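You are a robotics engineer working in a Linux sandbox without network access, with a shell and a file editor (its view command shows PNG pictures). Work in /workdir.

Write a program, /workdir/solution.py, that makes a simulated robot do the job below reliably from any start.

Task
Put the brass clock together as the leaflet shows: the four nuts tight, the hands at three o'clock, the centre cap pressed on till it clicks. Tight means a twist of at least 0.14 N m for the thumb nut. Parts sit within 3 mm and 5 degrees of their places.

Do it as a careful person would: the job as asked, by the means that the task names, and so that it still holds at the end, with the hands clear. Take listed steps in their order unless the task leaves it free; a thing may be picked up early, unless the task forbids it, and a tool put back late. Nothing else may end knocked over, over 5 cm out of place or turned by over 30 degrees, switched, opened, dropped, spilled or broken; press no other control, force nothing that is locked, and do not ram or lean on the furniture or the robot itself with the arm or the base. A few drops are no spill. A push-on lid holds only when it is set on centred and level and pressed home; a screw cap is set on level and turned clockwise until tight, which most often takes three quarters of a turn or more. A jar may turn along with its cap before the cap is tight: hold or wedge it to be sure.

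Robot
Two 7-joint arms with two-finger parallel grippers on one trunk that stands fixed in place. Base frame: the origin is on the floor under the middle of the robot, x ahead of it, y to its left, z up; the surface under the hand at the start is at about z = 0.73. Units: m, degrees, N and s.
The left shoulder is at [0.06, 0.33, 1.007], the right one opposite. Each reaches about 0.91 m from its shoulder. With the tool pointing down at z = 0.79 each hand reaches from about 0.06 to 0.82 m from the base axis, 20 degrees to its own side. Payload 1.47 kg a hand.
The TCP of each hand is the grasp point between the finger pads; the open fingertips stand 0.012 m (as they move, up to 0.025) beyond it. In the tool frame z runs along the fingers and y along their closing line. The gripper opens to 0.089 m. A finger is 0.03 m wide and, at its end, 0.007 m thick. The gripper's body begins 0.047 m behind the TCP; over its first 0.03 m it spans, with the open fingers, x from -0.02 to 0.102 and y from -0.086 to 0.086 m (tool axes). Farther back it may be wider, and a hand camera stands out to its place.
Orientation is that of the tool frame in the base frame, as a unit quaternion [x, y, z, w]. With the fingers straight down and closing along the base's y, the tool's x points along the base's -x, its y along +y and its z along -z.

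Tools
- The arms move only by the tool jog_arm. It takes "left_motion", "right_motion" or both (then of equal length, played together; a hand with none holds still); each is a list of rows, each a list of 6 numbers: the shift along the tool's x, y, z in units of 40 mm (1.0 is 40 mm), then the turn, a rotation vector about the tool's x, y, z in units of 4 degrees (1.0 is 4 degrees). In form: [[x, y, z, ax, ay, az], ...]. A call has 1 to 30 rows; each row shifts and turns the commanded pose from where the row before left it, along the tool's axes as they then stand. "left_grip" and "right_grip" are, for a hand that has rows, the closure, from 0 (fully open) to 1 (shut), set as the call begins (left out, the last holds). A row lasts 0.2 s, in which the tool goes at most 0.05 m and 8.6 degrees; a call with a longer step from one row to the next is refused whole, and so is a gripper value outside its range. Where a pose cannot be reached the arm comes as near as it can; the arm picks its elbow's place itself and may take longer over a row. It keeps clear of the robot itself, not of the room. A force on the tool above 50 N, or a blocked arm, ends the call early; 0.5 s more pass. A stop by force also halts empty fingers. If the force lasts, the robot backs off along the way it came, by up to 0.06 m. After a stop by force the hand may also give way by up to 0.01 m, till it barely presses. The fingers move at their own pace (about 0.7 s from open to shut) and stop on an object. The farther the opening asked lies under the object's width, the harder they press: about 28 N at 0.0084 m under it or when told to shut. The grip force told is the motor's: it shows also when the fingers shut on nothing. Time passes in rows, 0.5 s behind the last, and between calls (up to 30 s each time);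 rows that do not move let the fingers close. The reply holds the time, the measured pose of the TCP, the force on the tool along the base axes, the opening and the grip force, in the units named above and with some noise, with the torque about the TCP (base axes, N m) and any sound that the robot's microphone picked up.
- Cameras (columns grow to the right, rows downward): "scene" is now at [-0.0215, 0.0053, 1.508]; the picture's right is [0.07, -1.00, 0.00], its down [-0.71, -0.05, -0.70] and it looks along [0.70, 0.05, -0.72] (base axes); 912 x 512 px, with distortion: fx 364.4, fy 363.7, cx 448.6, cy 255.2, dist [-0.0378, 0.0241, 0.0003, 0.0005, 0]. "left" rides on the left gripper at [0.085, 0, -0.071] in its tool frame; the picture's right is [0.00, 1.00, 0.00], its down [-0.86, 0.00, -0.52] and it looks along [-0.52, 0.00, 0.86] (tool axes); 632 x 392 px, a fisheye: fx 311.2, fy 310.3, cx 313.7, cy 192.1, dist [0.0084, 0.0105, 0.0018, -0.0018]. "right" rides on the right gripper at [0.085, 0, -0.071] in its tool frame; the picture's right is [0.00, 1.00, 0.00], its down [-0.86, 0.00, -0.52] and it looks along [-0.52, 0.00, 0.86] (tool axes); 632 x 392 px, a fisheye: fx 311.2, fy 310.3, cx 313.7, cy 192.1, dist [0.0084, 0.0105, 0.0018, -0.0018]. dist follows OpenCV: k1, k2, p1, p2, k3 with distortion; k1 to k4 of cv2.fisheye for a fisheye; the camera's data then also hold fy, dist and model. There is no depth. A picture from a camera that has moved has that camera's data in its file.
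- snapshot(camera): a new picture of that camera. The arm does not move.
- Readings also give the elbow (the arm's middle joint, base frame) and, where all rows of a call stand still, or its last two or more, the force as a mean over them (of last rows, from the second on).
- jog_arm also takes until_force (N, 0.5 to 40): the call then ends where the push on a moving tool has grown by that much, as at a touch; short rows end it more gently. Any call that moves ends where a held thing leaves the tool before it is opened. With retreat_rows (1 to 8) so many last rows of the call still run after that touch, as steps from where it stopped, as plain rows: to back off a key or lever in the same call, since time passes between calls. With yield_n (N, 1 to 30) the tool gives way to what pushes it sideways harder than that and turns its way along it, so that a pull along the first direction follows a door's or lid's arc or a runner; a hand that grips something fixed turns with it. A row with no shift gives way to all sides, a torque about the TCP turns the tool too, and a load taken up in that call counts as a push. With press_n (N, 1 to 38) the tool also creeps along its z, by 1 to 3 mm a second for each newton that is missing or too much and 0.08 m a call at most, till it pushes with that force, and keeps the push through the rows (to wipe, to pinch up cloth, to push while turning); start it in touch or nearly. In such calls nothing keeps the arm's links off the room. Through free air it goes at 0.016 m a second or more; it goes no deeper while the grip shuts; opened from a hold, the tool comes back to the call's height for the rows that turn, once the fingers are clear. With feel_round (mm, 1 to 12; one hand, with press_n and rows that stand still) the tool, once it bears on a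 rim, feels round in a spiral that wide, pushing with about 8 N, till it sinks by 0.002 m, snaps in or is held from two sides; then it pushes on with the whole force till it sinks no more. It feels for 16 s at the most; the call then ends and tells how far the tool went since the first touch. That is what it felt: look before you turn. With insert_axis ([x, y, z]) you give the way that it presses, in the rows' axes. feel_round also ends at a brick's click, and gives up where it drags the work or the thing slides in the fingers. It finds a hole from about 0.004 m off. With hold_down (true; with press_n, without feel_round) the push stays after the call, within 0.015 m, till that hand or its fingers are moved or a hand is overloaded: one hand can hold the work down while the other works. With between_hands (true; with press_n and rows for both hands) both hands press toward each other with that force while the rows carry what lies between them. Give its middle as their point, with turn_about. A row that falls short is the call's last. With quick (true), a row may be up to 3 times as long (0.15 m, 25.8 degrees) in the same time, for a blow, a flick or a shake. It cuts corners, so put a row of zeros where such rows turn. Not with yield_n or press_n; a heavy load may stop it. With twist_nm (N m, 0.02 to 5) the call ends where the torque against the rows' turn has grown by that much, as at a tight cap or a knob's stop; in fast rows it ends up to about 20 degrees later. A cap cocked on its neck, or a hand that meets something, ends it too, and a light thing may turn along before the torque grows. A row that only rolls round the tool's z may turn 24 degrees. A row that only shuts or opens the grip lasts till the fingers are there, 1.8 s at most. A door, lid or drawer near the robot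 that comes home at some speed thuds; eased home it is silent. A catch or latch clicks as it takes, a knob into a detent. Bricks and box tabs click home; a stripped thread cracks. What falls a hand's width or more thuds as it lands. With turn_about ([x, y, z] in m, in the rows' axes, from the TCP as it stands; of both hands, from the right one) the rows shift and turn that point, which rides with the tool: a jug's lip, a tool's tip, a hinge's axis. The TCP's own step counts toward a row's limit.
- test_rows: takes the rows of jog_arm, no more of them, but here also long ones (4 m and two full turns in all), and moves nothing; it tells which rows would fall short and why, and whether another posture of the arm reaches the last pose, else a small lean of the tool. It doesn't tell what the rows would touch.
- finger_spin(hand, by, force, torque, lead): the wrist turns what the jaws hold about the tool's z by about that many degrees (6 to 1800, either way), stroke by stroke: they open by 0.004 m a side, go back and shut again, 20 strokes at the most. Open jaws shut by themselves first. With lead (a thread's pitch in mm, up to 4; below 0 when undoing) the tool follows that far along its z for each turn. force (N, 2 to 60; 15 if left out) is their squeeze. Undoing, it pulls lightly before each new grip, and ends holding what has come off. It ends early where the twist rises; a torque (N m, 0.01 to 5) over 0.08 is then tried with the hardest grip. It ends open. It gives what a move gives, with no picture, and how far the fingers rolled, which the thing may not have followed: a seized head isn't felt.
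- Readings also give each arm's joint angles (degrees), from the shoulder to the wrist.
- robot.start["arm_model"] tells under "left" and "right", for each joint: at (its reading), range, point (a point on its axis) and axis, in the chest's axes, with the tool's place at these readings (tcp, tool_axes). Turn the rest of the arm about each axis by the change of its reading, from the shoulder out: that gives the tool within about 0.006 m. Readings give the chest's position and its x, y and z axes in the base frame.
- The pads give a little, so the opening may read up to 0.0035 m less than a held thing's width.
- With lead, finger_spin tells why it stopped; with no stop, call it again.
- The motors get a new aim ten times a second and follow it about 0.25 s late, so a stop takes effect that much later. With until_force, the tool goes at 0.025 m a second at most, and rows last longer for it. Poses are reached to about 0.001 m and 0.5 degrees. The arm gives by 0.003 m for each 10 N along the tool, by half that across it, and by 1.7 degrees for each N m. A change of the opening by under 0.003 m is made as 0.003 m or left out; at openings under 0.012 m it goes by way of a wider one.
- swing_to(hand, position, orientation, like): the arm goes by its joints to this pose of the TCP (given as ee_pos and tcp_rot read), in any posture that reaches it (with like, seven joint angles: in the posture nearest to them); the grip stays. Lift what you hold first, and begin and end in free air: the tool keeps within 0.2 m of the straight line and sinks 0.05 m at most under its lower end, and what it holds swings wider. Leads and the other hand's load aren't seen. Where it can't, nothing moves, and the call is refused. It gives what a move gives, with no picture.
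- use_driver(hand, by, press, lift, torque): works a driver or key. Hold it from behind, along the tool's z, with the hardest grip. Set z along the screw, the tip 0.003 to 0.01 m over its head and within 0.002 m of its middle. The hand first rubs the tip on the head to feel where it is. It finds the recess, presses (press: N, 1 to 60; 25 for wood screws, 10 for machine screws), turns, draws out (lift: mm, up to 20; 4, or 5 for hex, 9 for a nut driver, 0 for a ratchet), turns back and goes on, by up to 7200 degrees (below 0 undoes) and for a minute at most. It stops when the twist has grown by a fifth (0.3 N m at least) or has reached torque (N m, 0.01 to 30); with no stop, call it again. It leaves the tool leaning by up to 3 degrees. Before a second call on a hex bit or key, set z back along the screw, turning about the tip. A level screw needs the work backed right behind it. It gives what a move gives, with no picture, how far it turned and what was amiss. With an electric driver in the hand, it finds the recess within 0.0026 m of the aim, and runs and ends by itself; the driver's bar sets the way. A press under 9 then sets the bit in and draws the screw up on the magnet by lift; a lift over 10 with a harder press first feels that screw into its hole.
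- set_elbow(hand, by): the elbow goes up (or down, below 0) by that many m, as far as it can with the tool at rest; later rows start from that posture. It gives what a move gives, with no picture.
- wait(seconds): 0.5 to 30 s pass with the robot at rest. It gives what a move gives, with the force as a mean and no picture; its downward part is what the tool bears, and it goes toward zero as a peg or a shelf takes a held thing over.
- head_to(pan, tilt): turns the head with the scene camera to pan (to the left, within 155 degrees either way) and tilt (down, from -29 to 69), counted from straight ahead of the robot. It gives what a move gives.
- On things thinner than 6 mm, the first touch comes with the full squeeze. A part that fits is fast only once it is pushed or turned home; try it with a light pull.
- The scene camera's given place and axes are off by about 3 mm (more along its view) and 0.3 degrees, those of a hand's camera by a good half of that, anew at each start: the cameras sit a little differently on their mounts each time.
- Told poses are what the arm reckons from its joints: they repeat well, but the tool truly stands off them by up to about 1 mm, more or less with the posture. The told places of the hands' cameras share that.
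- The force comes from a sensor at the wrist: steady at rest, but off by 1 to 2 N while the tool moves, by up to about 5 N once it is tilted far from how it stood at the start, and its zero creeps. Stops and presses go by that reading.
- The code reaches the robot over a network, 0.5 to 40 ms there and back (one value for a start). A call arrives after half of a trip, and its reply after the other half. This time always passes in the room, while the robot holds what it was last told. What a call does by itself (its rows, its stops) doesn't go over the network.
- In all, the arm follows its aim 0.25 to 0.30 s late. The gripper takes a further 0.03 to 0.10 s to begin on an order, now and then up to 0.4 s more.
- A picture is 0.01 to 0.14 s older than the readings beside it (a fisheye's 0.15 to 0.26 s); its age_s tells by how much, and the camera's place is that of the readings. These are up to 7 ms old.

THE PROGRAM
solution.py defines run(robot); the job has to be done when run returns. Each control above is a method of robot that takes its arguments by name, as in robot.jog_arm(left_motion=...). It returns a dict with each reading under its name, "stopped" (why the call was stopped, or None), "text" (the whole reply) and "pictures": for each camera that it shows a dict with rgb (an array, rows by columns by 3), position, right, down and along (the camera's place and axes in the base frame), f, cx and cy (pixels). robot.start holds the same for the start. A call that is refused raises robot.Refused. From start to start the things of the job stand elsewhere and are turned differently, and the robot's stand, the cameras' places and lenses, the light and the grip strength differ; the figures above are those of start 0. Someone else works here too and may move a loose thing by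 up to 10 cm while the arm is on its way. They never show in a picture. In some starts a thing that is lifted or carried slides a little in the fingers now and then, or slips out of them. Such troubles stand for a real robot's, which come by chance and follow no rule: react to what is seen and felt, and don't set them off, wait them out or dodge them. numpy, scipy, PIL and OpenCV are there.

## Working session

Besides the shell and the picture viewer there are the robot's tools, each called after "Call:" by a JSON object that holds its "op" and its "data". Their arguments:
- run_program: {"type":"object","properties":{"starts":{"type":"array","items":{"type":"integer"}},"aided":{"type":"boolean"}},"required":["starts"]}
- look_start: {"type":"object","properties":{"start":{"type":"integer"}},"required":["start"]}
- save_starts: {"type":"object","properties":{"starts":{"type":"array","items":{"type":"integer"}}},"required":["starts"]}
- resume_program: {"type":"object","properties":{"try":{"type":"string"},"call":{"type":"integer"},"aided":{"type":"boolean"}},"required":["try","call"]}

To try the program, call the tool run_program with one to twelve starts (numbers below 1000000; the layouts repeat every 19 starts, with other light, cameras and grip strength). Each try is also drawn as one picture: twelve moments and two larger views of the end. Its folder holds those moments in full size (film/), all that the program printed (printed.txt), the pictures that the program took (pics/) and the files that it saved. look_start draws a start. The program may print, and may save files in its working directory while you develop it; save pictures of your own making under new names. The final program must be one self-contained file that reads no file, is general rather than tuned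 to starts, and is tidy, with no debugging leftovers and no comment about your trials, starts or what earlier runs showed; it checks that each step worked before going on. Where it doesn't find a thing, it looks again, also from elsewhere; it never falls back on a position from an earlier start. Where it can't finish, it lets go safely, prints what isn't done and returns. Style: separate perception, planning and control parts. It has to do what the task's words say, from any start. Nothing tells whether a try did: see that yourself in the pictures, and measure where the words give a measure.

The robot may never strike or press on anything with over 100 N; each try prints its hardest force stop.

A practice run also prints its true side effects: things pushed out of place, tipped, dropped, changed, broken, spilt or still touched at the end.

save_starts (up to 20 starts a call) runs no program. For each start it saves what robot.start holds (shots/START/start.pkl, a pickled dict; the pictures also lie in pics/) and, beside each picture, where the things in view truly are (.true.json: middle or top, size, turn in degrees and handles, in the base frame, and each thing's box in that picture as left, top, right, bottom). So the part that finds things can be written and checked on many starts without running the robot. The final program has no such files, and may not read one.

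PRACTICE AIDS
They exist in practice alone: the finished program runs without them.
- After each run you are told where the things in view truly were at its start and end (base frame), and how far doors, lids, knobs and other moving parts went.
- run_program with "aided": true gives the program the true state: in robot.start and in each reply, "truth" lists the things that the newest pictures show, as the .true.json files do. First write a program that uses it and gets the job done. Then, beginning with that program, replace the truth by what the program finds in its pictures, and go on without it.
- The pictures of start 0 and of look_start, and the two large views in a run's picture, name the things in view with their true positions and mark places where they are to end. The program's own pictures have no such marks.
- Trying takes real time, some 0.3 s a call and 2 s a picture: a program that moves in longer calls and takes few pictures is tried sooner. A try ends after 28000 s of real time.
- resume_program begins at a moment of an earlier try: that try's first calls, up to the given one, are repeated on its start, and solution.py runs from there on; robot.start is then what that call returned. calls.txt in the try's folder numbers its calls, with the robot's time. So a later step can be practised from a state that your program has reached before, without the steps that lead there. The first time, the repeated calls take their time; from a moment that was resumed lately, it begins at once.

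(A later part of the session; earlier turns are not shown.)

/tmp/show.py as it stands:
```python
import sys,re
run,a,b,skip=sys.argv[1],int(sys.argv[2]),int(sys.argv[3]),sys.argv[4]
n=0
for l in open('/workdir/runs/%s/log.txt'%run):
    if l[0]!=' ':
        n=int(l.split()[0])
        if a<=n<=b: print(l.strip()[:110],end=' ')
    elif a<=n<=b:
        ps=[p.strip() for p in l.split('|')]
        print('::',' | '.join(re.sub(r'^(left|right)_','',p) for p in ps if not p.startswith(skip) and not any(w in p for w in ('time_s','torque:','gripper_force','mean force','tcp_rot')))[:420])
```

```bash
cd /workdir && F='hold |clock \(|in hand|sink 3|seated|find '; sed -n '/calibrate the right/,$p' runs/025_start31/notes.txt | grep -vE "$F" | cut -c1-170 | awk '{k=$0; sub(/^c[0-9]+ v[0-9]+ /,"",k); if (k!=p && k!=pp) print; pp=p; p=k}'
```

```text
c74 v12 == done calibrate the right camera t=132
c79 v13 take anchor left yaw 4 lean -0 (626.02 395.59 744.03 yaw -86.07) s0.97 n176 [0.98 5.08 0.03]
c87 v14   gripped w 9.9 off [0.07 0.54 0.54] F [0.00 -0.10 0.20] (626.12 394.80 744.08 yaw -85.75) s0.94 n83 moved [0.10 -0.80 0.08]
c91 v14   SOUND heard: thud
c92 v14   SOUND heard: thud, thud, thud
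c95 v15 DROP anchor [-1.98 -2.33 0.00] [([493.0, -203.0, 10.0], 101)]
c95 v15 SETBACK dropped for the test
c96 v15 LOST anchor (623.78 396.72 852.35 yaw -85.77 tilt 2.0)
c124 v23   examined anchor (764.01 327.80 762.87 yaw -77.63 tilt 113.2) s0.43 n270 middle [743.39 326.97 754.04] heading -178
c133 v26   examined anchor (732.10 328.04 745.92 yaw -116.71 tilt 27.3) s0.38 n267 middle [729.35 318.11 765.86] heading -105
c136 v27 take anchor left yaw -57 lean 5 (623.06 395.85 744.00 yaw -86.07) s0.01 n173 [-2.97 0.26 0.00]
c136 v27 SETBACK the anchor is not where it was
c141 v27   SWUNG left [-21.00 -23.50 48.50 144.10 -10.20 14.90 39.90]
c166 v34   examined anchor (763.35 327.55 764.87 yaw -63.48 tilt 115.7) s0.44 n272 middle [743.17 325.99 755.14] heading -176
c175 v37   examined anchor (734.86 326.89 746.33 yaw -127.94 tilt 28.1) s0.33 n276 middle [729.30 317.88 766.13] heading -122
c178 v38 take anchor left yaw -57 lean 5 (626.02 395.59 744.00 yaw -86.07) s0.00 n173 [0.00 0.00 0.00]
c178 v38 SETBACK the anchor is not where it was
c183 v38   SWUNG left [-27.40 -5.20 55.80 128.70 -42.90 22.40 65.30]
c208 v44   SWUNG left [-33.70 -27.50 42.70 144.50 41.10 25.40 -29.90]
c211 v45   examined anchor (710.31 367.32 744.35 yaw 91.77 tilt 6.1) s0.43 n179 middle [708.94 365.35 766.67] heading -125
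c220 v48   examined anchor (710.26 367.14 743.06 yaw 73.31 tilt 1.9) s0.19 n375 middle [710.43 366.42 765.50] heading -77
c220 v48 SETBACK no arm can carry the anchor
c232 v48 GAVE UP
c239 v49 take escape wheel left yaw 4 lean -0 (632.47 305.66 743.98 yaw 3.89) s0.78 n99 [1.55 1.64 -0.02]
c247 v50   gripped w 9.9 off [-0.36 0.50 0.49] F [0.30 -0.30 0.20] (632.11 304.73 744.01 yaw 3.89) s0.76 n67 moved [-0.37 -0.92 0.01]
c251 v50   SOUND heard: thud
c255 v51 DROP escape wheel [-2.79 -1.67 0.00] [([585.0, 268.0, 749.0], 133)]
c255 v51 SETBACK dropped for the test
c256 v51 LOST escape wheel (629.23 303.48 852.31 yaw 3.90 tilt 2.0)
c278 v56   SWUNG left [-29.90 24.90 42.40 85.20 -16.90 76.60 -58.70]
c287 v59   examined escape wheel (599.91 268.97 764.23 yaw -178.24 tilt 133.5) s0.76 n354 middle [583.68 267.51 748.78] heading -175
c296 v61   SWUNG left [-30.80 -37.90 37.70 151.40 45.80 30.90 -33.40]
c299 v62   examined escape wheel (600.16 268.65 764.32 yaw 174.35 tilt 133.3) s0.76 n352 middle [583.88 267.25 748.92] heading -175
c305 v63 take escape wheel right yaw -175 lean -35 (600.05 269.29 764.31 yaw 174.44 tilt 133.3) s0.74 n65 [-0.11 0.64 -0.00]
c313 v64   gripped w 9.7 off [-0.60 -1.81 -0.56] F [0.80 0.00 0.60] (600.61 269.32 764.32 yaw 174.43 tilt 133.3) s0.44 n50 moved [0.57 0.03 0.00]
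c313 v64 park (739.38 -272.19 732.42 yaw 74.65 tilt 32.9)
c315 v64 SETBACK the right arm fell short of its target
c321 v64   SWUNG right [-44.70 76.50 82.90 56.90 -11.00 77.70 -83.00]
c324 v64   set down [0.12 -1.09 1.04] [0.20 1.30 0.90] lean 65 (739.38 -272.19 732.42 yaw 74.65 tilt 32.9)
c327 v64 SETBACK the escape wheel is not where it was
c332 v64   SWUNG right [-4.90 -6.80 0.90 118.50 0.30 68.10 -4.20]
c348 v67   SWUNG right [26.40 -5.90 -22.30 135.40 -29.80 9.30 31.30]
c360 v71   examined escape wheel (737.36 -271.53 733.09 yaw 80.47 tilt 41.7) s0.68 n388 middle [739.51 -256.74 749.84] heading 82
c369 v74   examined escape wheel (737.39 -271.58 732.72 yaw 80.46 tilt 41.2) s0.65 n385 middle [739.53 -256.96 749.62] heading 82
c372 v75 take escape wheel right yaw 82 lean 5 (737.65 -271.22 733.18 yaw 80.90 tilt 41.2) s0.71 n132 [0.26 0.37 0.01]
c380 v76   gripped w 9.9 off [-0.24 0.10 0.41] F [0.90 0.20 0.60] (737.52 -271.54 733.19 yaw 81.10 tilt 41.2) s0.78 n41 moved [-0.13 -0.32 0.02]
c380 v76 park (740.00 -330.00 730.00 yaw 0.00)
c385 v76   set down [0.46 -0.27 0.32] [0.90 0.40 1.40] lean 46 (740.00 -330.00 730.00 yaw 0.00)
c391 v77 take escape wheel right yaw 0 lean 0 (739.68 -330.15 729.99 yaw -0.00) s0.80 n99 [-0.32 -0.15 -0.01]
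c399 v78   gripped w 9.9 off [0.08 0.45 -0.26] F [0.80 0.60 0.60] (739.85 -330.40 730.01 yaw -0.00) s0.82 n65 moved [0.17 -0.25 0.01]
c417 v81 == done put on the escape wheel t=892
c422 v82 take barrel left yaw 4 lean -0 (718.71 402.01 743.97 yaw 3.89) s0.92 n186 [1.59 2.22 -0.03]
c430 v83   gripped w 9.9 off [-0.08 0.27 0.02] F [0.10 -0.20 0.10] (718.69 401.50 744.04 yaw 3.89) s0.89 n115 moved [-0.02 -0.50 0.04]
c434 v83   SOUND heard: thud
c438 v84 DROP barrel [0.03 -1.77 0.00] [([741.0, 338.0, 762.0], 127)]
c438 v84 SETBACK dropped for the test
c439 v84 LOST barrel (718.65 400.06 852.37 yaw 3.92 tilt 1.6)
c467 v92   examined barrel (738.07 355.02 775.63 yaw -75.58 tilt 131.2) s0.63 n348 middle [740.58 338.32 760.83] heading -81
c476 v95   examined barrel (738.23 354.89 776.16 yaw -77.96 tilt 131.1) s0.62 n377 middle [740.34 338.10 761.40] heading -83
c479 v96 take barrel left yaw -83 lean -15 (738.26 354.90 776.15 yaw -77.70 tilt 131.0) s0.54 n147 [0.03 0.01 -0.01]
c487 v97   gripped w 58.4 off [-0.36 0.04 -0.73] F [0.30 -0.10 0.00] (738.95 355.34 776.13 yaw -78.93 tilt 131.0) s0.59 n108 moved [0.69 0.45 -0.03]
c487 v97 park (702.90 515.90 750.24 yaw -60.92 tilt 50.9)
c492 v97   set down [-0.07 1.40 0.02] [0.60 -0.10 0.40] lean 65 (702.90 515.90 750.24 yaw -60.92 tilt 50.9)
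c495 v97 SETBACK the barrel is not where it was
c500 v97   SWUNG left [-27.30 -15.00 62.40 132.80 -30.60 22.70 63.40]
c525 v104   examined barrel (704.57 527.06 730.52 yaw -0.00 tilt 0.7) s0.80 n597 middle [704.85 527.04 752.96] heading -4
c534 v107   examined barrel (704.58 527.11 730.60 yaw 50.00 tilt 0.7) s0.81 n598 middle [704.82 527.00 753.05] heading -24
c537 v108 take barrel left yaw 15 lean -0 (704.78 526.95 730.14 yaw -0.00) s0.96 n186 [0.41 -0.25 0.14]
c545 v109   gripped w 9.7 off [0.37 0.38 -0.44] F [0.30 -0.30 -0.30] (704.94 526.40 730.13 yaw -0.00) s0.91 n116 moved [0.16 -0.55 0.13]
c563 v112 == done put on the barrel t=1202
c566 v113 take large wheel left yaw 4 lean -0 (723.98 305.26 744.01 yaw 3.89) s0.42 n159 [0.41 0.26 0.01]
c566 v113 SETBACK the large wheel is not where it was
c593 v120   examined large wheel (726.31 308.22 746.97 yaw -121.43 tilt 20.5) s0.80 n500 middle [720.63 302.79 768.00] heading -136
c602 v123   examined large wheel (726.17 308.20 746.49 yaw -130.49 tilt 20.0) s0.80 n499 middle [720.70 302.80 767.58] heading -135
c605 v124 take large wheel left yaw 45 lean 25 (726.03 308.11 746.51 yaw -129.54 tilt 20.0) s0.90 n165 [-0.14 -0.08 0.02]
c613 v125   gripped w 9.9 off [-0.36 0.34 -0.41] F [0.30 -0.60 0.00] (726.55 308.39 746.51 yaw -127.66 tilt 20.0) s0.70 n93 moved [0.52 0.28 0.02]
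c613 v125 park (730.00 500.00 730.00 yaw -165.00)
c617 v125   SOUND heard: thud
c621 v126 DROP large wheel [-2.12 -0.06 0.00] []
c621 v126 SETBACK dropped for the test
c622 v126 LOST large wheel (727.08 310.63 854.15 yaw -127.96 tilt 20.6)
c650 v134   examined large wheel (720.76 301.61 744.95 yaw 59.96 tilt 0.3) s0.85 n503 middle [720.88 301.59 767.40] heading -11
c659 v137   examined large wheel (720.93 301.63 745.21 yaw -50.00 tilt 0.3) s0.81 n509 middle [720.97 301.53 767.66] heading -65
c662 v138 take large wheel left yaw -5 lean 0 (720.53 301.41 744.03 yaw -50.00) s0.94 n159 [-0.40 -0.23 0.03]
c670 v139   gripped w 9.9 off [-0.56 0.54 0.06] F [-0.10 -0.50 0.00] (720.84 300.58 744.05 yaw -50.00) s0.74 n93 moved [0.31 -0.82 0.05]
c689 v142 == done put on the large wheel t=1462
c692 v143 take medium wheel left yaw -11 lean -0 (731.57 222.58 743.90 yaw 3.89) s0.83 n139 [2.24 2.39 -0.10]
c700 v144   gripped w 9.7 off [-0.28 0.41 0.53] F [0.10 -0.70 0.00] (731.24 222.04 743.98 yaw 3.89) s0.87 n82 moved [-0.33 -0.54 -0.02]
c704 v144   SOUND heard: thud
c708 v145 DROP medium wheel [-1.78 -0.26 0.00] []
c708 v145 SETBACK dropped for the test
c709 v145 LOST medium wheel (728.92 222.10 852.63 yaw 3.93 tilt 1.9)
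c737 v153   examined medium wheel (629.00 110.94 734.80 yaw 31.31 tilt 59.1) s0.77 n477 middle [645.21 121.33 746.34] heading 33
c746 v156   examined medium wheel (629.28 110.22 733.28 yaw 31.25 tilt 58.2) s0.68 n442 middle [645.36 120.48 745.12] heading 33
c749 v157 take medium wheel left yaw 33 lean -5 (629.56 110.25 733.31 yaw 32.01 tilt 58.2) s0.69 n158 [0.28 0.03 0.03]
c757 v158   gripped w 9.7 off [-0.59 0.40 0.39] F [-0.20 -0.50 0.70] (629.57 109.55 733.29 yaw 32.07 tilt 58.2) s0.84 n44 moved [0.01 -0.70 0.01]
c757 v158 park (720.00 130.00 730.00 yaw -45.00)
c762 v158   set down [0.75 0.40 -0.78] [0.40 -0.60 0.60] lean 53 (720.00 130.00 730.00 yaw -45.00)
c768 v159 take medium wheel left yaw -15 lean 0 (719.66 130.77 730.07 yaw -45.00) s0.90 n139 [-0.34 0.77 0.07]
c776 v160   gripped w 9.9 off [-0.13 0.88 0.50] F [0.10 -0.70 0.10] (719.60 129.49 730.05 yaw -45.00) s0.92 n85 moved [-0.06 -1.28 0.05]
c794 v163 == done put on the medium wheel t=1676
c797 v164 take pillar 1 left yaw -29 lean 6 (644.62 -84.99 744.03 yaw 0.84) s0.93 n72 [2.20 -3.54 0.03]
c805 v165   gripped w 15.3 off [-0.15 -0.01 -0.06] F [-0.30 -0.70 0.40] (644.54 -85.27 744.07 yaw 0.84) s0.89 n61 moved [-0.08 -0.28 0.07]
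c813 v166 DROP pillar 1 [2.31 -1.78 0.00] []
c813 v166 SETBACK dropped for the test
c814 v166 LOST pillar 1 (646.39 -86.87 851.97 yaw 0.86 tilt 3.2)
c834 v171   SWUNG right [51.60 45.70 -55.60 60.80 36.10 89.30 53.00]
c843 v174   examined pillar 1 (645.20 -84.03 744.51 yaw 130.01 tilt 0.2) s0.84 n235 middle [645.17 -83.97 767.46] heading 112
c852 v177   examined pillar 1 (645.07 -84.08 744.21 yaw 119.98 tilt 0.2) s0.77 n235 middle [645.12 -84.02 767.16] heading 51
c855 v177   SWUNG right [-3.60 -6.70 -0.30 118.40 0.10 68.10 -3.90]
c860 v178 take pillar 1 left yaw -30 lean 6 (644.69 -85.17 744.00 yaw 0.00) s1.00 n73 [-0.43 -1.02 0.00]
c868 v179   gripped w 14.4 off [-0.40 0.81 -0.16] F [0.00 -0.60 -0.10] (644.07 -86.25 744.05 yaw 0.00) s0.69 n52 moved [-0.62 -1.09 0.05]
c882 v181   sink 8.00 [-0.24 0.50 -0.10] F [-0.60 0.70 6.70]
c887 v182 == done put on the pillar 1 t=1858
c893 v183 take pillar 2 right yaw 16 lean -0 (645.80 -128.82 743.93 yaw 0.84) s0.96 n74 [2.71 -2.37 -0.07]
c901 v184   gripped w 14.8 off [0.27 0.25 -0.50] F [-0.10 0.70 0.00] (646.14 -128.73 744.01 yaw 0.84) s0.89 n56 moved [0.34 0.09 0.01]
c909 v185 DROP pillar 2 [1.09 0.11 0.00] []
c909 v185 SETBACK dropped for the test
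c911 v185 LOST pillar 2 (647.06 -128.71 851.61 yaw 0.80 tilt 0.7)
c932 v190   SWUNG right [40.20 34.80 -34.30 68.30 19.20 82.30 59.40]
c941 v193   examined pillar 2 (645.48 -128.92 744.18 yaw -10.00 tilt 0.5) s0.79 n235 middle [645.65 -129.00 767.13] heading -24
c950 v196   examined pillar 2 (645.65 -128.86 744.06 yaw -10.00 tilt 0.5) s0.78 n232 middle [645.83 -128.93 767.01] heading -23
c953 v197 take pillar 2 right yaw 15 lean 0 (645.88 -128.69 743.93 yaw 0.00) s0.90 n73 [0.37 0.34 -0.07]
c961 v198   gripped w 14.4 off [-0.22 -0.14 -0.43] F [-0.30 0.70 0.10] (645.74 -128.34 744.00 yaw 0.00) s0.87 n53 moved [-0.14 0.35 0.00]
c975 v200   sink 8.00 [0.71 0.58 48.17] F [0.40 1.30 -0.20]
c979 v201   FEEL [-1.80 -4.20 -1.43] [-0.10 -3.80 0.50]
c985 v202 == done put on the pillar 2 t=2062
c988 v203 take pillar 3 right yaw 16 lean -0 (646.46 -173.71 743.93 yaw 0.84) s0.96 n74 [2.71 -2.27 -0.07]
c996 v204   gripped w 15.3 off [0.29 -0.02 -0.34] F [0.00 0.70 0.40] (646.58 -173.44 743.96 yaw 0.84) s0.90 n60 moved [0.13 0.27 -0.04]
c1004 v205 DROP pillar 3 [-2.45 1.71 0.00] []
c1004 v205 SETBACK dropped for the test
c1006 v205 LOST pillar 3 (644.26 -172.41 852.01 yaw 0.81 tilt 3.0)
c1027 v210   SWUNG right [49.80 38.40 -55.40 72.70 30.80 83.90 52.60]
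c1036 v213   examined pillar 3 (642.78 -167.77 751.78 yaw 132.32 tilt 91.3) s0.89 n237 middle [627.42 -150.72 751.26] heading 132
c1045 v216   examined pillar 3 (612.04 -133.68 751.13 yaw -48.07 tilt 90.8) s0.89 n247 middle [627.37 -150.75 750.80] heading -48
c1050 v217 take pillar 3 left yaw -48 lean 45 (642.16 -168.40 750.47 yaw -48.21 tilt 89.2) s0.91 n94 [-0.53 -0.57 -0.01]
c1058 v218   gripped w 14.4 off [-0.06 1.18 0.64] F [-0.50 -0.90 0.10] (642.01 -168.67 750.54 yaw -47.64 tilt 89.2) s0.77 n56 moved [-0.15 -0.27 0.06]
c1058 v218 park (560.00 210.00 730.00 yaw 105.00)
c1064 v218   set down [1.40 0.54 0.27] [0.00 -0.60 -0.10] lean -44 (560.00 210.00 730.00 yaw 105.00)
c1071 v219 take pillar 3 left yaw -15 lean 0 (560.44 210.05 730.04 yaw 105.00) s1.00 n74 [0.44 0.05 0.04]
c1079 v220   gripped w 15.5 off [0.38 0.43 -0.08] F [-0.20 -0.70 -0.20] (560.25 209.27 730.05 yaw 105.00) s0.76 n63 moved [-0.19 -0.78 0.05]
c1097 v223 == done put on the pillar 3 t=2288
c1101 v223 END []
```

```bash
cd /workdir && python /tmp/show.py 025_start29 486 506 right | cut -c1-430; echo; python /tmp/show.py 025_start29 1058 1080 left | cut -c1-430; echo;  python /tmp/show.py 025_start29 1113 1121 left | cut -c1-430; echo; python /tmp/show.py 025_start29 208 215 right | cut -c1-430; grep 'find anchor' runs/025_start29/notes.txt
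```

```text
486 jog_arm {'left_motion': 13, 'left_grip': 0.5613048368953881} :: ee_pos: [0.547, 0.3352, 0.8807] | force: [0.2, -0.7, -0.7] | grip_width: 0.0392 | joint angles: [-94.0, -33.6, 101.5, 129.7, -3.3, 37.4, 84.3]
487 wait {'seconds': 0.5} :: ee_pos: [0.5469, 0.3351, 0.8807] | force: [0.1, -0.9, -0.5] | grip_width: 0.0392 | joint angles: [-94.0, -33.6, 101.5, 129.7, -3.3, 37.4, 84.3]
488 snapshot {'camera': 'left'} :: taken
489 jog_arm {'left_motion': 5, 'left_grip': 0.7862767154105736} :: ee_pos: [0.5791, 0.4237, 0.8806] | force: [0.2, -1.1, -0.5] | grip_width: 0.0192 | joint angles: [-112.7, -33.4, 108.2, 125.7, -4.1, 31.8, 76.7]
490 jog_arm {'left_motion': 13} :: ee_pos: [0.5788, 0.4232, 0.8116] | force: [0.3, -0.6, -0.4] | grip_width: 0.0192 | joint angles: [-121.0, -40.6, 118.6, 126.8, 1.4, 23.5, 77.6]
491 jog_arm {'left_motion': 2} :: ee_pos: [0.5785, 0.4241, 0.8071] | force: [0.1, -1.2, -0.3] | grip_width: 0.0192 | joint angles: [-121.6, -41.1, 119.2, 126.8, 1.7, 22.9, 77.6]
492 jog_arm {'left_motion': 2} :: ee_pos: [0.5784, 0.424, 0.8022] | force: [0.3, -1.0, -0.5] | grip_width: 0.0192 | joint angles: [-122.0, -41.6, 119.9, 126.8, 2.1, 22.3, 77.7]
493 jog_arm {'until_force': 3.0, 'left_motion': 14} :: ee_pos: [0.5783, 0.4237, 0.7743] | force: [0.1, -1.1, -0.4] | grip_width: 0.0192 | joint angles: [-125.0, -44.9, 123.7, 126.4, 4.0, 19.3, 78.2]
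494 jog_arm {'left_motion': 1, 'left_grip': 1.0} :: ee_pos: [0.5784, 0.4237, 0.7743] | force: [0.3, -1.1, -0.5] | grip_width: 0.0096 | joint angles: [-125.0, -44.9, 123.7, 126.4, 4.0, 19.3, 78.2]
495 wait {'seconds': 0.5} :: ee_pos: [0.5784, 0.4237, 0.7743] | force: [0.3, -1.0, -0.5] | grip_width: 0.0096 | joint angles: [-125.0, -44.9, 123.7, 126.4, 4.0, 19.3, 78.2]
496 snapshot {'camera': 'left'} :: taken
497 jog_arm {'left_motion': 7} :: ee_pos: [0.5781, 0.4239, 0.8045] | force: [0.2, -0.9, -0.7] | grip_width: 0.0096 | joint angles: [-121.4, -41.7, 119.2, 127.0, 2.9, 22.6, 76.9]
498 jog_arm {'left_motion': 8} :: ee_pos: [0.5792, 0.4235, 0.8985] | force: [0.2, -1.0, -0.7] | grip_width: 0.0096 | joint angles: [-110.5, -31.9, 105.5, 124.8, -4.5, 34.4, 76.1]
499 jog_arm {'left_motion': 20} :: ee_pos: [0.6227, 0.5036, 0.8952] | force: [-0.5, -0.8, -0.8] | grip_width: 0.0096 | joint angles: [-163.6, -41.4, 132.4, 82.4, 29.0, 76.4, -18.2]
500 jog_arm {'left_motion': 7} :: ee_pos: [0.6228, 0.5037, 1.003] | force: [0.0, -0.7, -0.8] | grip_width: 0.0096 | joint angles: [-166.7, -38.3, 130.5, 68.0, 26.3, 91.9, -15.6]
502 wait {'seconds': 0.5} :: ee_pos: [0.6229, 0.5035, 1.0029] | force: [-0.1, -1.0, -0.9] | grip_width: 0.0096 | joint angles: [-166.7, -38.3, 130.6, 68.0, 26.3, 91.9, -15.7]
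503 wait {'seconds': 0.5} :: ee_pos: [0.623, 0.5035, 1.003] | force: [-0.2, -1.0, -0.9] | grip_width: 0.0096 | joint angles: [-166.7, -38.3, 130.6, 68.0, 26.3, 91.9, -15.7]
504 jog_arm {'left_motion': 7} :: ee_pos: [0.6233, 0.5032, 0.8942] | force: [-0.1, -0.7, -0.7] | grip_width: 0.0096 | joint angles: [-160.7, -44.1, 127.1, 81.9, 33.2, 77.9, -20.4]
505 jog_arm {'left_motion': 7} :: ee_pos: [0.6236, 0.5027, 1.0025] | force: [-0.2, -1.0, -0.8] | grip_width: 0.0096 | joint angles: [-164.1, -40.5, 125.2, 67.7, 30.0, 93.0, -17.4]

1058 jog_arm {'right_motion': 23, 'right_grip': 0.4893138357705288} :: ee_pos: [0.7033, -0.4156, 0.8792] | force: [-0.6, 0.0, -0.2] | grip_width: 0.0451 | joint angles: [12.8, 44.0, -31.1, 73.8, 23.0, 68.1, -93.6]
1059 wait {'seconds': 0.5} :: ee_pos: [0.7032, -0.4157, 0.8792] | force: [-0.6, -0.1, -0.1] | grip_width: 0.0451 | joint angles: [12.8, 44.0, -31.1, 73.9, 23.0, 68.1, -93.6]
1060 snapshot {'camera': 'right'} :: taken
1061 jog_arm {'right_motion': 6, 'right_grip': 0.7142857142857143} :: ee_pos: [0.7101, -0.3943, 0.8791] | force: [-1.0, -0.3, -0.8] | grip_width: 0.0253 | joint angles: [24.0, 55.2, -40.3, 61.4, 7.9, 76.9, -80.2]
1062 jog_arm {'right_motion': 16} :: ee_pos: [0.7088, -0.3942, 0.789] | force: [-0.2, -0.2, -0.5] | grip_width: 0.0253 | joint angles: [23.5, 60.7, -37.1, 66.3, 8.6, 67.0, -77.5]
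1063 jog_arm {'right_motion': 3} :: ee_pos: [0.7086, -0.3934, 0.7826] | force: [-0.5, -0.1, -0.3] | grip_width: 0.0253 | joint angles: [23.5, 61.2, -36.8, 66.4, 8.6, 66.5, -77.2]
1064 jog_arm {'right_motion': 2} :: ee_pos: [0.709, -0.3931, 0.7781] | force: [-0.6, -0.5, -0.4] | grip_width: 0.0253 | joint angles: [23.3, 61.6, -36.6, 66.3, 8.7, 66.1, -77.1]
1065 jog_arm {'until_force': 3.0, 'right_motion': 9} :: ee_pos: [0.7089, -0.3938, 0.7623] | force: [-0.5, -0.5, -0.3] | grip_width: 0.0253 | joint angles: [23.9, 63.6, -37.8, 66.2, 10.7, 64.9, -77.5]
1066 jog_arm {'right_motion': 1, 'right_grip': 1.0} :: ee_pos: [0.709, -0.3938, 0.7623] | force: [-0.3, -0.4, -0.7] | grip_width: 0.012 | joint angles: [23.9, 63.6, -37.8, 66.3, 10.7, 64.9, -77.5]
1067 wait {'seconds': 0.5} :: ee_pos: [0.7089, -0.3938, 0.7623] | force: [-0.5, -0.4, -0.3] | grip_width: 0.012 | joint angles: [23.9, 63.6, -37.8, 66.3, 10.7, 64.9, -77.5]
1068 snapshot {'camera': 'right'} :: taken
1069 jog_arm {'right_motion': 7} :: ee_pos: [0.7092, -0.3934, 0.792] | force: [-0.5, -0.5, -0.9] | grip_width: 0.012 | joint angles: [24.1, 60.8, -38.2, 66.1, 9.6, 67.5, -78.0]
1070 jog_arm {'right_motion': 8} :: ee_pos: [0.7096, -0.394, 0.8845] | force: [-0.4, 0.0, -1.0] | grip_width: 0.012 | joint angles: [23.3, 54.5, -38.9, 60.9, 6.6, 77.6, -79.7]
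1071 jog_arm {'right_motion': 30} :: ee_pos: [0.6462, -0.4502, 0.8813] | force: [-0.5, -1.2, -0.3] | grip_width: 0.012 | joint angles: [11.8, 17.9, -26.1, 126.1, 147.7, 31.3, -152.1]
1072 jog_arm {'right_motion': 2} :: ee_pos: [0.6452, -0.4498, 0.8801] | force: [-0.7, -1.3, -0.3] | grip_width: 0.012 | joint angles: [12.2, 18.0, -26.5, 126.8, 150.2, 32.4, -153.9]
1073 jog_arm {'right_motion': 8} :: ee_pos: [0.6459, -0.4497, 1.0016] | force: [-0.5, -1.9, -0.3] | grip_width: 0.012 | joint angles: [13.5, 3.8, -24.4, 122.5, 133.7, 14.9, -139.3]
1075 wait {'seconds': 0.5} :: ee_pos: [0.6458, -0.45, 1.0014] | force: [-0.6, -1.8, -0.3] | grip_width: 0.012 | joint angles: [13.5, 3.8, -24.4, 122.5, 133.7, 15.0, -139.4]
1076 wait {'seconds': 0.5} :: ee_pos: [0.6459, -0.4499, 1.0014] | force: [-0.5, -1.5, -0.4] | grip_width: 0.012 | joint angles: [13.5, 3.8, -24.4, 122.5, 133.7, 15.0, -139.4]
1077 jog_arm {'right_motion': 8} :: ee_pos: [0.6442, -0.451, 0.8862] | force: [-0.6, -1.9, 0.2] | grip_width: 0.0 | joint angles: [12.5, 17.0, -26.9, 126.9, 149.6, 31.8, -153.5] | heard: thud | stopped in row 8 (right hand): the held thing left the tool; the commanded pose is now the measured one
1078 wait {'seconds': 0.5} :: ee_pos: [0.6442, -0.451, 0.8862] | force: [-0.5, -1.3, 0.2] | grip_width: 0.0 | joint angles: [12.5, 17.0, -26.9, 126.9, 149.4, 31.7, -153.4]
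1079 wait {'seconds': 0.5} :: ee_pos: [0.6442, -0.451, 0.8862] | force: [-0.7, -1.3, 0.2] | grip_width: 0.0 | joint angles: [12.5, 17.0, -26.9, 126.9, 149.4, 31.7, -153.4]
1080 wait {'seconds': 0.5} :: ee_pos: [0.6442, -0.451, 0.8862] | force: [-0.4, -1.4, 0.1] | grip_width: 0.0 | joint angles: [12.5, 17.0, -26.9, 126.9, 149.4, 31.7, -153.4]

1113 jog_arm {'right_motion': 21, 'right_grip': 0.0} :: ee_pos: [0.4962, -0.4101, 0.8817] | force: [-0.1, -0.4, -0.1] | grip_width: 0.0883 | joint angles: [-11.8, -8.4, 1.3, 160.3, -0.3, -7.3, 0.2]
1114 wait {'seconds': 0.5} :: ee_pos: [0.4963, -0.4102, 0.8816] | force: [-0.2, -0.5, 0.1] | grip_width: 0.0883 | joint angles: [-11.7, -8.4, 1.3, 160.3, -0.3, -7.2, 0.1]
1115 snapshot {'camera': 'right'} :: taken
1116 jog_arm {'right_motion': 8, 'right_grip': 0.4893138357705288} :: ee_pos: [0.3871, -0.3777, 0.8763] | force: [-0.3, -1.5, 0.3] | grip_width: 0.0451 | joint angles: [22.2, -48.2, -53.7, 179.3, -154.7, 30.3, 122.1] | right hand out of reach, approached as far as the arm can: row 7 (row 7: the arm would meet the robot's body; short by 0.014 m and 3.0 degrees)
1117 jog_arm {'right_motion': 6} :: ee_pos: [0.3867, -0.3772, 1.0024] | force: [-1.2, -1.7, 0.3] | grip_width: 0.0451 | joint angles: [-24.3, -54.3, -3.4, 167.5, -127.3, -12.5, 118.9]
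1119 wait {'seconds': 0.5} :: ee_pos: [0.3867, -0.3773, 1.0024] | force: [-0.9, -1.3, 0.3] | grip_width: 0.0451 | joint angles: [-24.1, -54.3, -3.5, 167.5, -127.3, -12.4, 118.9]
1120 wait {'seconds': 0.5} :: ee_pos: [0.3867, -0.3773, 1.0025] | force: [-0.8, -1.4, 0.1] | grip_width: 0.0451 | joint angles: [-24.1, -54.3, -3.5, 167.5, -127.3, -12.4, 118.9]
1121 jog_arm {'right_motion': 6, 'right_grip': 0.4893138357705288} :: ee_pos: [0.377, -0.3738, 0.9328] | force: [-0.4, -1.1, 0.5] | grip_width: 0.0451 | joint angles: [-2.7, -55.6, -21.6, 178.8, -142.1, 10.9, 126.2] | right hand out of reach, approached as far as the arm can: row 4 (row 4: the arm would meet the robot's body; short by 0.024 m and 1.0 degrees)

208 jog_arm {'left_motion': 9, 'left_grip': 0.0} :: ee_pos: [0.622, 0.445, 0.9097] | force: [1.0, 0.0, 0.4] | grip_width: 0.0888 | joint angles: [-14.6, 10.1, 9.1, 127.5, 77.2, 2.9, -82.2]
209 wait {'seconds': 0.5} :: ee_pos: [0.6218, 0.4457, 0.9099] | force: [0.3, 0.0, 0.2] | grip_width: 0.0888 | joint angles: [-14.5, 10.0, 8.8, 127.6, 76.6, 3.0, -81.7]
210 snapshot {'camera': 'left'} :: taken
211 jog_arm {'left_motion': 21, 'left_grip': 0.0} :: ee_pos: [0.8068, 0.4417, 0.8898] | force: [0.0, -0.3, -0.3] | grip_width: 0.0888 | joint angles: [-11.0, 68.8, -4.3, 25.3, 16.0, 77.1, -55.0] | left hand out of reach, approached as far as the arm can: row 13 (row 13: the arm is stretched; short by 0.008 m and 2.0 degrees)
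212 jog_arm {'left_motion': 5} :: ee_pos: [0.7641, 0.4344, 1.0005] | force: [0.0, -0.2, -0.2] | grip_width: 0.0888 | joint angles: [-10.0, 47.3, -4.9, 45.7, 15.7, 78.4, -55.4]
214 wait {'seconds': 0.5} :: ee_pos: [0.7642, 0.4344, 1.0004] | force: [0.0, -0.2, -0.3] | grip_width: 0.0888 | joint angles: [-10.0, 47.3, -5.0, 45.7, 15.7, 78.4, -55.4]
215 wait {'seconds': 0.5} :: ee_pos: [0.7642, 0.4345, 1.0004] | force: [-0.1, -0.3, -0.3] | grip_width: 0.0888 | joint angles: [-10.0, 47.3, -5.0, 45.7, 15.7, 78.4, -55.4]
c120 v20 find anchor (745.30 497.30 730.00 yaw -91.30) s0.18 n176 (793.13 409.32 744.00 yaw -24.76) s0.27 n173 (752.08 445.49 744.00 yaw 0.00) s0.00 n0 was (752.08 445.49 744.00 yaw -122.37)
c150 v28 find anchor (745.51 497.13 730.00 yaw -91.57) s0.17 n176 (786.24 388.11 744.00 yaw 13.29) s0.27 n157 (752.08 445.49 744.00 yaw 0.00) s0.00 n0 was (752.08 445.49 744.00 yaw -122.37)
c180 v36 find anchor (938.60 -140.84 730.00 yaw -156.09) s0.43 n175 (788.01 386.74 744.00 yaw 105.47) s0.25 n173 (599.59 -348.51 744.00 yaw 9.76) s0.43 n175 was (752.08 445.49 744.00 yaw -122.37)
c210 v44 find anchor (612.44 557.50 730.00 yaw -112.86) s0.43 n164 (792.39 409.32 744.00 yaw -23.34) s0.30 n174 (611.42 -130.59 744.00 yaw -161.34) s0.31 n170 was (752.08 445.49 744.00 yaw -122.37)
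c236 v49 find anchor (942.46 -146.73 730.00 yaw 113.27) s0.51 n95 (791.41 399.58 744.00 yaw -3.97) s0.28 n174 (593.92 -346.99 744.00 yaw 11.57) s0.38 n169 was (752.08 445.49 744.00 yaw -122.37)
c291 v61 find anchor (599.76 487.30 730.00 yaw -100.60) s0.49 n176 (679.79 391.72 744.00 yaw -151.80) s0.42 n174 (599.68 494.05 744.00 yaw 0.00) s0.00 n0 was (599.68 494.05 737.87 yaw -89.64 tilt 38.7)
```

```bash
cd /workdir && ls dev dev/src && wc -l dev/src/*.py && cp -r dev/src dev/src_025 && cat dev/src/f_control.py
```

```text
dev:
base.py
build.py
cal19.pkl
cal9.pkl
cal9b.pkl
devaid.py
drops.pkl
e1.py
e2.py
e3.py
e4.py
e5.py
e6.py
ed.py
fp9.pkl
geo.py
kin.py
leaf.py
lib.py
lint.py
meas.py
src
src_016
src_019
src_020
src_021
src_022
src_023
v.py
x1.py
x2.py
x3.py
x4.py
x_drop.py
x_drop2.py

dev/src:
a_geometry.py
b_shapes.py
c_kit.py
d_perception.py
e_planning.py
f_control.py
g_job.py
   145 dev/src/a_geometry.py
   191 dev/src/b_shapes.py
   266 dev/src/c_kit.py
   429 dev/src/d_perception.py
   275 dev/src/e_planning.py
   273 dev/src/f_control.py
   575 dev/src/g_job.py
  2154 total
# =============================================================================
# Control
# =============================================================================

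GIVE = 0.7                        # mm for each N by which a pressing tool stays behind its aim


class Setback(Exception):
    """A step went wrong in a way that a fresh try may mend."""


class FellShort(Setback):
    """An arm has not got to where it was sent."""


class Missing(Setback):
    """A thing is not where it was thought to be."""

    def __init__(self, thing):
        super().__init__(f"the {thing.name} is not where it was")
        self.thing = thing


class Arm:
    """One arm.

    `pose` is where the tool is; rows are counted from `aim`, where it is held to be.
    `wound` is how far the wrist's last joint is turned clockwise.
    """
    USUAL_JOINTS = [0, 0, 0, 100, 0, 45, 0]

    def __init__(self, robot, side):
        self.robot, self.side, self.clicks = robot, side, 0
        self.note(robot.start)
        self.aim, self.commanded_axes = self.read.copy(), self.read[:3, :3]
        self.mounts = [inverse(self.read) @ told_pose(robot.start["pictures"][side])]
        self.fix, self.calibrated = np.eye(4), False

    def note(self, reply):
        self.reply = reply
        self.read = frame(Rotation.from_quat(reply[self.side + "_tcp_rot"]).as_matrix(),
                          1000 * np.array(reply[self.side + "_ee_pos"]))
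        self.opening = 1000 * reply[self.side + "_grip_width"]
        self.joints = np.array(reply[self.side + "_joint angles"])
        self.wound = self.joints[-1] * (1 if self.side == "right" else -1)
        self.force = np.array(reply[self.side + "_force"])
        self.clicks += bool(re.search(r"heard:.*(snap|click)", reply["text"]))

    @property
    def pose(self):
        return frame(self.aim[:3, :3], self.read[:3, 3])

    @property
    def wrist_roll(self):
        """The tool's roll from the arm's plane, counted past half a turn where the wrist is wound that far."""
        return wrap(wrist_roll(self.side, self.aim) + self.wound) - self.wound

    @property
    def cramped(self):
        """Whether the arm is twisted far out of its usual posture, or its wrist is bent backward."""
        return np.abs(self.joints[[0, 2, 4]]).max() > 110 or self.joints[5] < -30

    @property
    def mount(self):
        samples = np.array(self.mounts)
        return frame(Rotation.from_matrix(samples[:, :3, :3]).mean().as_matrix(), samples[:, :3, 3].mean(0))

    def trust_reading(self, tolerance=0.8):
        """Takes the measured pose as the aim, after a move that did not end where it was sent."""
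        if norm(turn_vector(self.read[:3, :3] @ self.aim[:3, :3].T)) >= tolerance:
            self.aim, self.commanded_axes = self.read.copy(), self.read[:3, :3]
        self.aim = self.pose

    def follow(self, poses, opening=None, **options):
        """Plays one row for each pose.  Gives the reason if the call was stopped."""
        rows, aim, axes = [], self.aim, self.commanded_axes
        for pose in poses:
            change = pose[:3, :3] @ aim[:3, :3].T
            rows.append([*axes.T @ (pose - aim)[:3, 3] / 40, *axes.T @ turn_vector(change) / 4])
            aim, axes = pose, Rotation.from_matrix(change @ axes).as_matrix()
        options[self.side + "_motion"] = np.round(rows, 6).tolist()
        if opening is not None:
            options[self.side + "_grip"] = float(np.clip(1 - opening / FULL_OPENING, 0, 1))
        self.note(self.robot.jog_arm(**options))
        self.aim, self.commanded_axes, stopped = aim, axes, self.reply["stopped"] or ""
        if stopped or norm((self.read - self.aim)[:3, 3]) > 5:
            self.trust_reading(0.0 if "now the measured one" in stopped else 0.8)
        if "left the tool" in stopped:
            raise Setback(f"what the {self.side} hand held has slipped out")
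        return stopped

    def move(self, target, opening=None, pace=30.0):
        """Goes straight to the target through free air, easing in and out; `pace` is the mean step a row."""
        start, shoulder = self.aim, SHOULDERS[self.side]
        sweep = (wrist_roll(self.side, target) - self.wrist_roll
                 + wrap(bearing(target[:3, 3] - shoulder) - bearing(start[:3, 3] - shoulder)))
        tilt = turn_vector(turn(-sweep * UP) @ target[:3, :3] @ start[:3, :3].T)
        count = int(max(norm((target - start)[:3, 3]) / pace, (abs(sweep) + norm(tilt)) / 5.3)) + 2
        shares = np.arange(1, count + 1) / count
        poses = [frame(turn(share * sweep * UP) @ turn(share * tilt) @ start[:3, :3],
                       start[:3, 3] + share * (target - start)[:3, 3]) for share in shares ** 2 * (3 - 2 * shares)]
        for first in range(0, count, 30):
            if self.follow(poses[first:first + 30], opening):
                raise Setback(f"the {self.side} arm was stopped: {self.reply['stopped']}")
            if norm((self.pose - poses[:first + 30][-1])[:3, 3]) > 8:
                raise FellShort(f"the {self.side} arm fell short of its target")

    def swing(self, target):
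        """Goes to the target by the joints, into the arm's usual posture."""
        self.note(self.robot.swing_to(hand=self.side, position=(target[:3, 3] / 1000).tolist(), like=self.USUAL_JOINTS,
                                      orientation=Rotation.from_matrix(target[:3, :3]).as_quat().tolist()))
        self.aim, self.commanded_axes = target, target[:3, :3]
        self.trust_reading()

    def home_in(self, target, drop):
        """Comes down on the target from `drop` over it in short steps, taking out the arm's error at each."""
        for gain, share in ((0.8, 1.0), (0.7, 0.5), (0.5, 0.0)):
            self.move(shifted(target, share * drop * UP), pace=6.0)
            self.learn_bias(gain)

    def learn_bias(self, gain):
        self.aim = shifted(self.aim, gain * (self.pose - self.aim)[:3, 3])

    def roll(self, angle, **options):
        """Turns the tool clockwise about its own axis.  Gives the reason if it was stopped."""
        start, count = self.aim, int(abs(angle) / 23) + 1
        stopped = self.follow([start @ upright(0, 0, 0, angle * step / count) for step in range(1, count + 1)], **options)
        if "press_n" in options:
            self.aim = at_height(self.aim, self.read[2, 3])
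        return stopped

    def press(self, rows, **options):
        """Presses downward for so many still rows; the aim is then where the tool would go if nothing held it."""
        self.follow([self.aim] * rows, **options)
        self.aim = at_height(self.aim, self.read[2, 3] - GIVE * max(0.0, self.force[2]))

    def push(self, force):
        """Presses with that force for a moment, and comes back."""
        start = self.aim
        self.press(14, press_n=force)
        note("    push", force, (self.read - start)[:3, 3], self.force, self.reply["stopped"])  #dev
        self.move(start, pace=6.0)

    def feel_round(self, radius):
        """Feels round under a light push for the way in, sinks as far as it goes, and eases off."""
        self.press(2, press_n=6.0, feel_round=radius, insert_axis=(self.commanded_axes.T @ -UP).tolist())
        self.aim = at_height(self.pose, self.aim[2, 3])
        self.follow([self.pose])

    def held_fast(self):
        """Tells by a light pull whether what the jaws hold is fast."""
        start, push = self.aim, max(0.0, self.force[2])
        fast = self.follow([shifted(start, z * UP) for z in np.arange(1, 6 + GIVE * push)], until_force=push + 2.5)
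        self.aim = at_height(start, self.read[2, 3])
        return bool(fast) and self.read[2, 3] < start[2, 3] + 2.5

    def spin_home(self, angle, torque, lead):
        """Turns a nut on, stroke by stroke.  Gives the reason if that ended early."""
        self.note(self.robot.finger_spin(hand=self.side, by=angle, torque=torque, lead=lead))
        self.trust_reading(0.0)
        return self.reply["stopped"] or ""

    def feel_down(self, heights, force=3.0):
        """Sinks through the heights, one a row, till something pushes back.  Tells whether it did."""
        line = self.aim
        for first in range(0, len(heights), 30):
            if self.follow([at_height(line, z) for z in heights[first:first + 30]], until_force=force):
                self.aim = at_height(line, self.read[2, 3])
                return True
        return False

    def set_jaws(self, opening):
        self.follow([self.aim], opening)

    def rest(self, seconds=0.5):
        self.note(self.robot.wait(seconds=seconds))

    def look(self):
        """A picture by the hand's camera, once the arm is still."""
        self.rest()
        picture = self.robot.snapshot(camera=self.side)["pictures"][self.side]
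        if not self.calibrated:
            self.mounts.append(inverse(self.read) @ told_pose(picture))
        tool = told_pose(picture) @ inverse(self.mount)
        self.read = frame(tool[:3, :3], (tool + self.read)[:3, 3] / 2)
        self.aim = frame(tool[:3, :3], self.aim[:3, 3])
        view = View(picture, self.read, self.mount, self.fix, self.opening)
        dev_view(self, picture, view)  #dev
        return view


class Rig:
    """Both arms, and how they get about over the bench."""
    RESTING = {"left": frame(tool_axes(0), [500, 360, 960]), "right": frame(tool_axes(0), [500, -360, 960])}

    def __init__(self, robot, bench):
        self.bench, self.arms = bench, {side: Arm(robot, side) for side in SHOULDERS}

    def held_by(self, arm):
        return next(iter(self.bench.riders(arm)), None)

    def load_of(self, arm):
        part = self.held_by(arm)
        return part and (part.shape, part.place)

    def arm_over(self, thing):
        """The arm that is over the thing, or None."""
        return next((arm for arm in self.arms.values() if gap(arm.pose, thing.pose) < 60), None)

    def clicks(self):
        return sum(arm.clicks for arm in self.arms.values())

    def get_ready(self):
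        for arm in self.arms.values():
            arm.swing(self.RESTING[arm.side])

    def rise(self, arm):
        height = travel_height(arm.aim, self.load_of(arm))
        if arm.aim[2, 3] < height - 2:
            arm.move(at_height(arm.aim, height), pace=15.0)

    def pass_over(self, arm, target, opening=None):
        """Brings the arm over everything to the target: straight, or where that strains it, higher up by its joints."""
        opening, pace = (None, 20.0) if self.held_by(arm) else (opening, 30.0)
        self.rise(arm)
        with suppress(FellShort):
            arm.move(target, opening, pace)
            if not arm.cramped:
                return
        arm.move(within_reach(arm.side, at_height(arm.aim, SWING_Z)), pace=pace)
        arm.swing(within_reach(arm.side, at_height(target, SWING_Z)))
        note("  SWUNG", arm.side, arm.joints)  #dev
        arm.move(target, opening, pace)

    def withdraw(self, arm):
        resting = self.RESTING[arm.side]
        if norm((arm.aim - resting)[:3, 3]) > 10:
            self.pass_over(arm, resting)
            arm.swing(resting)

    def travel(self, arm, target, opening=None):
        """Brings the arm to the target, with the other arm out of its way."""
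        for other in self.arms.values():
            if other is not arm:
                self.withdraw(other)
        self.pass_over(arm, target, opening)

    def look(self, arm):
        view = arm.look()
        view.load = self.load_of(arm)
        return view

    def look_at(self, arm, axes, point, opening=None, off_fingers=17.0):
        """A view of the point from just over everything, by a tool with those axes."""
        height = travel_height(frame(axes, 0), self.load_of(arm))
        self.travel(arm, within_reach(arm.side, viewing_pose(axes, point, height, off_fingers)), opening)
        return self.look(arm)

    def look_ahead(self, arm, spot):
        """A wide view of the table ahead of the spot."""
        tool = frame(tool_axes(0, 42), spot)
        self.travel(arm, at_height(tool, max(spot[2], travel_height(tool, self.load_of(arm)))), FULL_OPENING)
        return self.look(arm)

    def reach_down(self, arm, tool, opening, top):
        """Brings the open jaws down to the tool pose, round a thing whose top is at that height."""
        arm.move(at_height(tool, arm.aim[2, 3]), opening)
        clear = max(top, tool[2, 3] - 20) + overhang(tool) + 3
        arm.home_in(at_height(tool, clear), min(10.0, arm.aim[2, 3] - clear))
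        if arm.feel_down(descent(clear, tool[2, 3], [tool[2, 3]], 2.5)) and arm.pose[2, 3] > tool[2, 3] + 1.5:
            raise Setback("the fingers met something on their way down")
```

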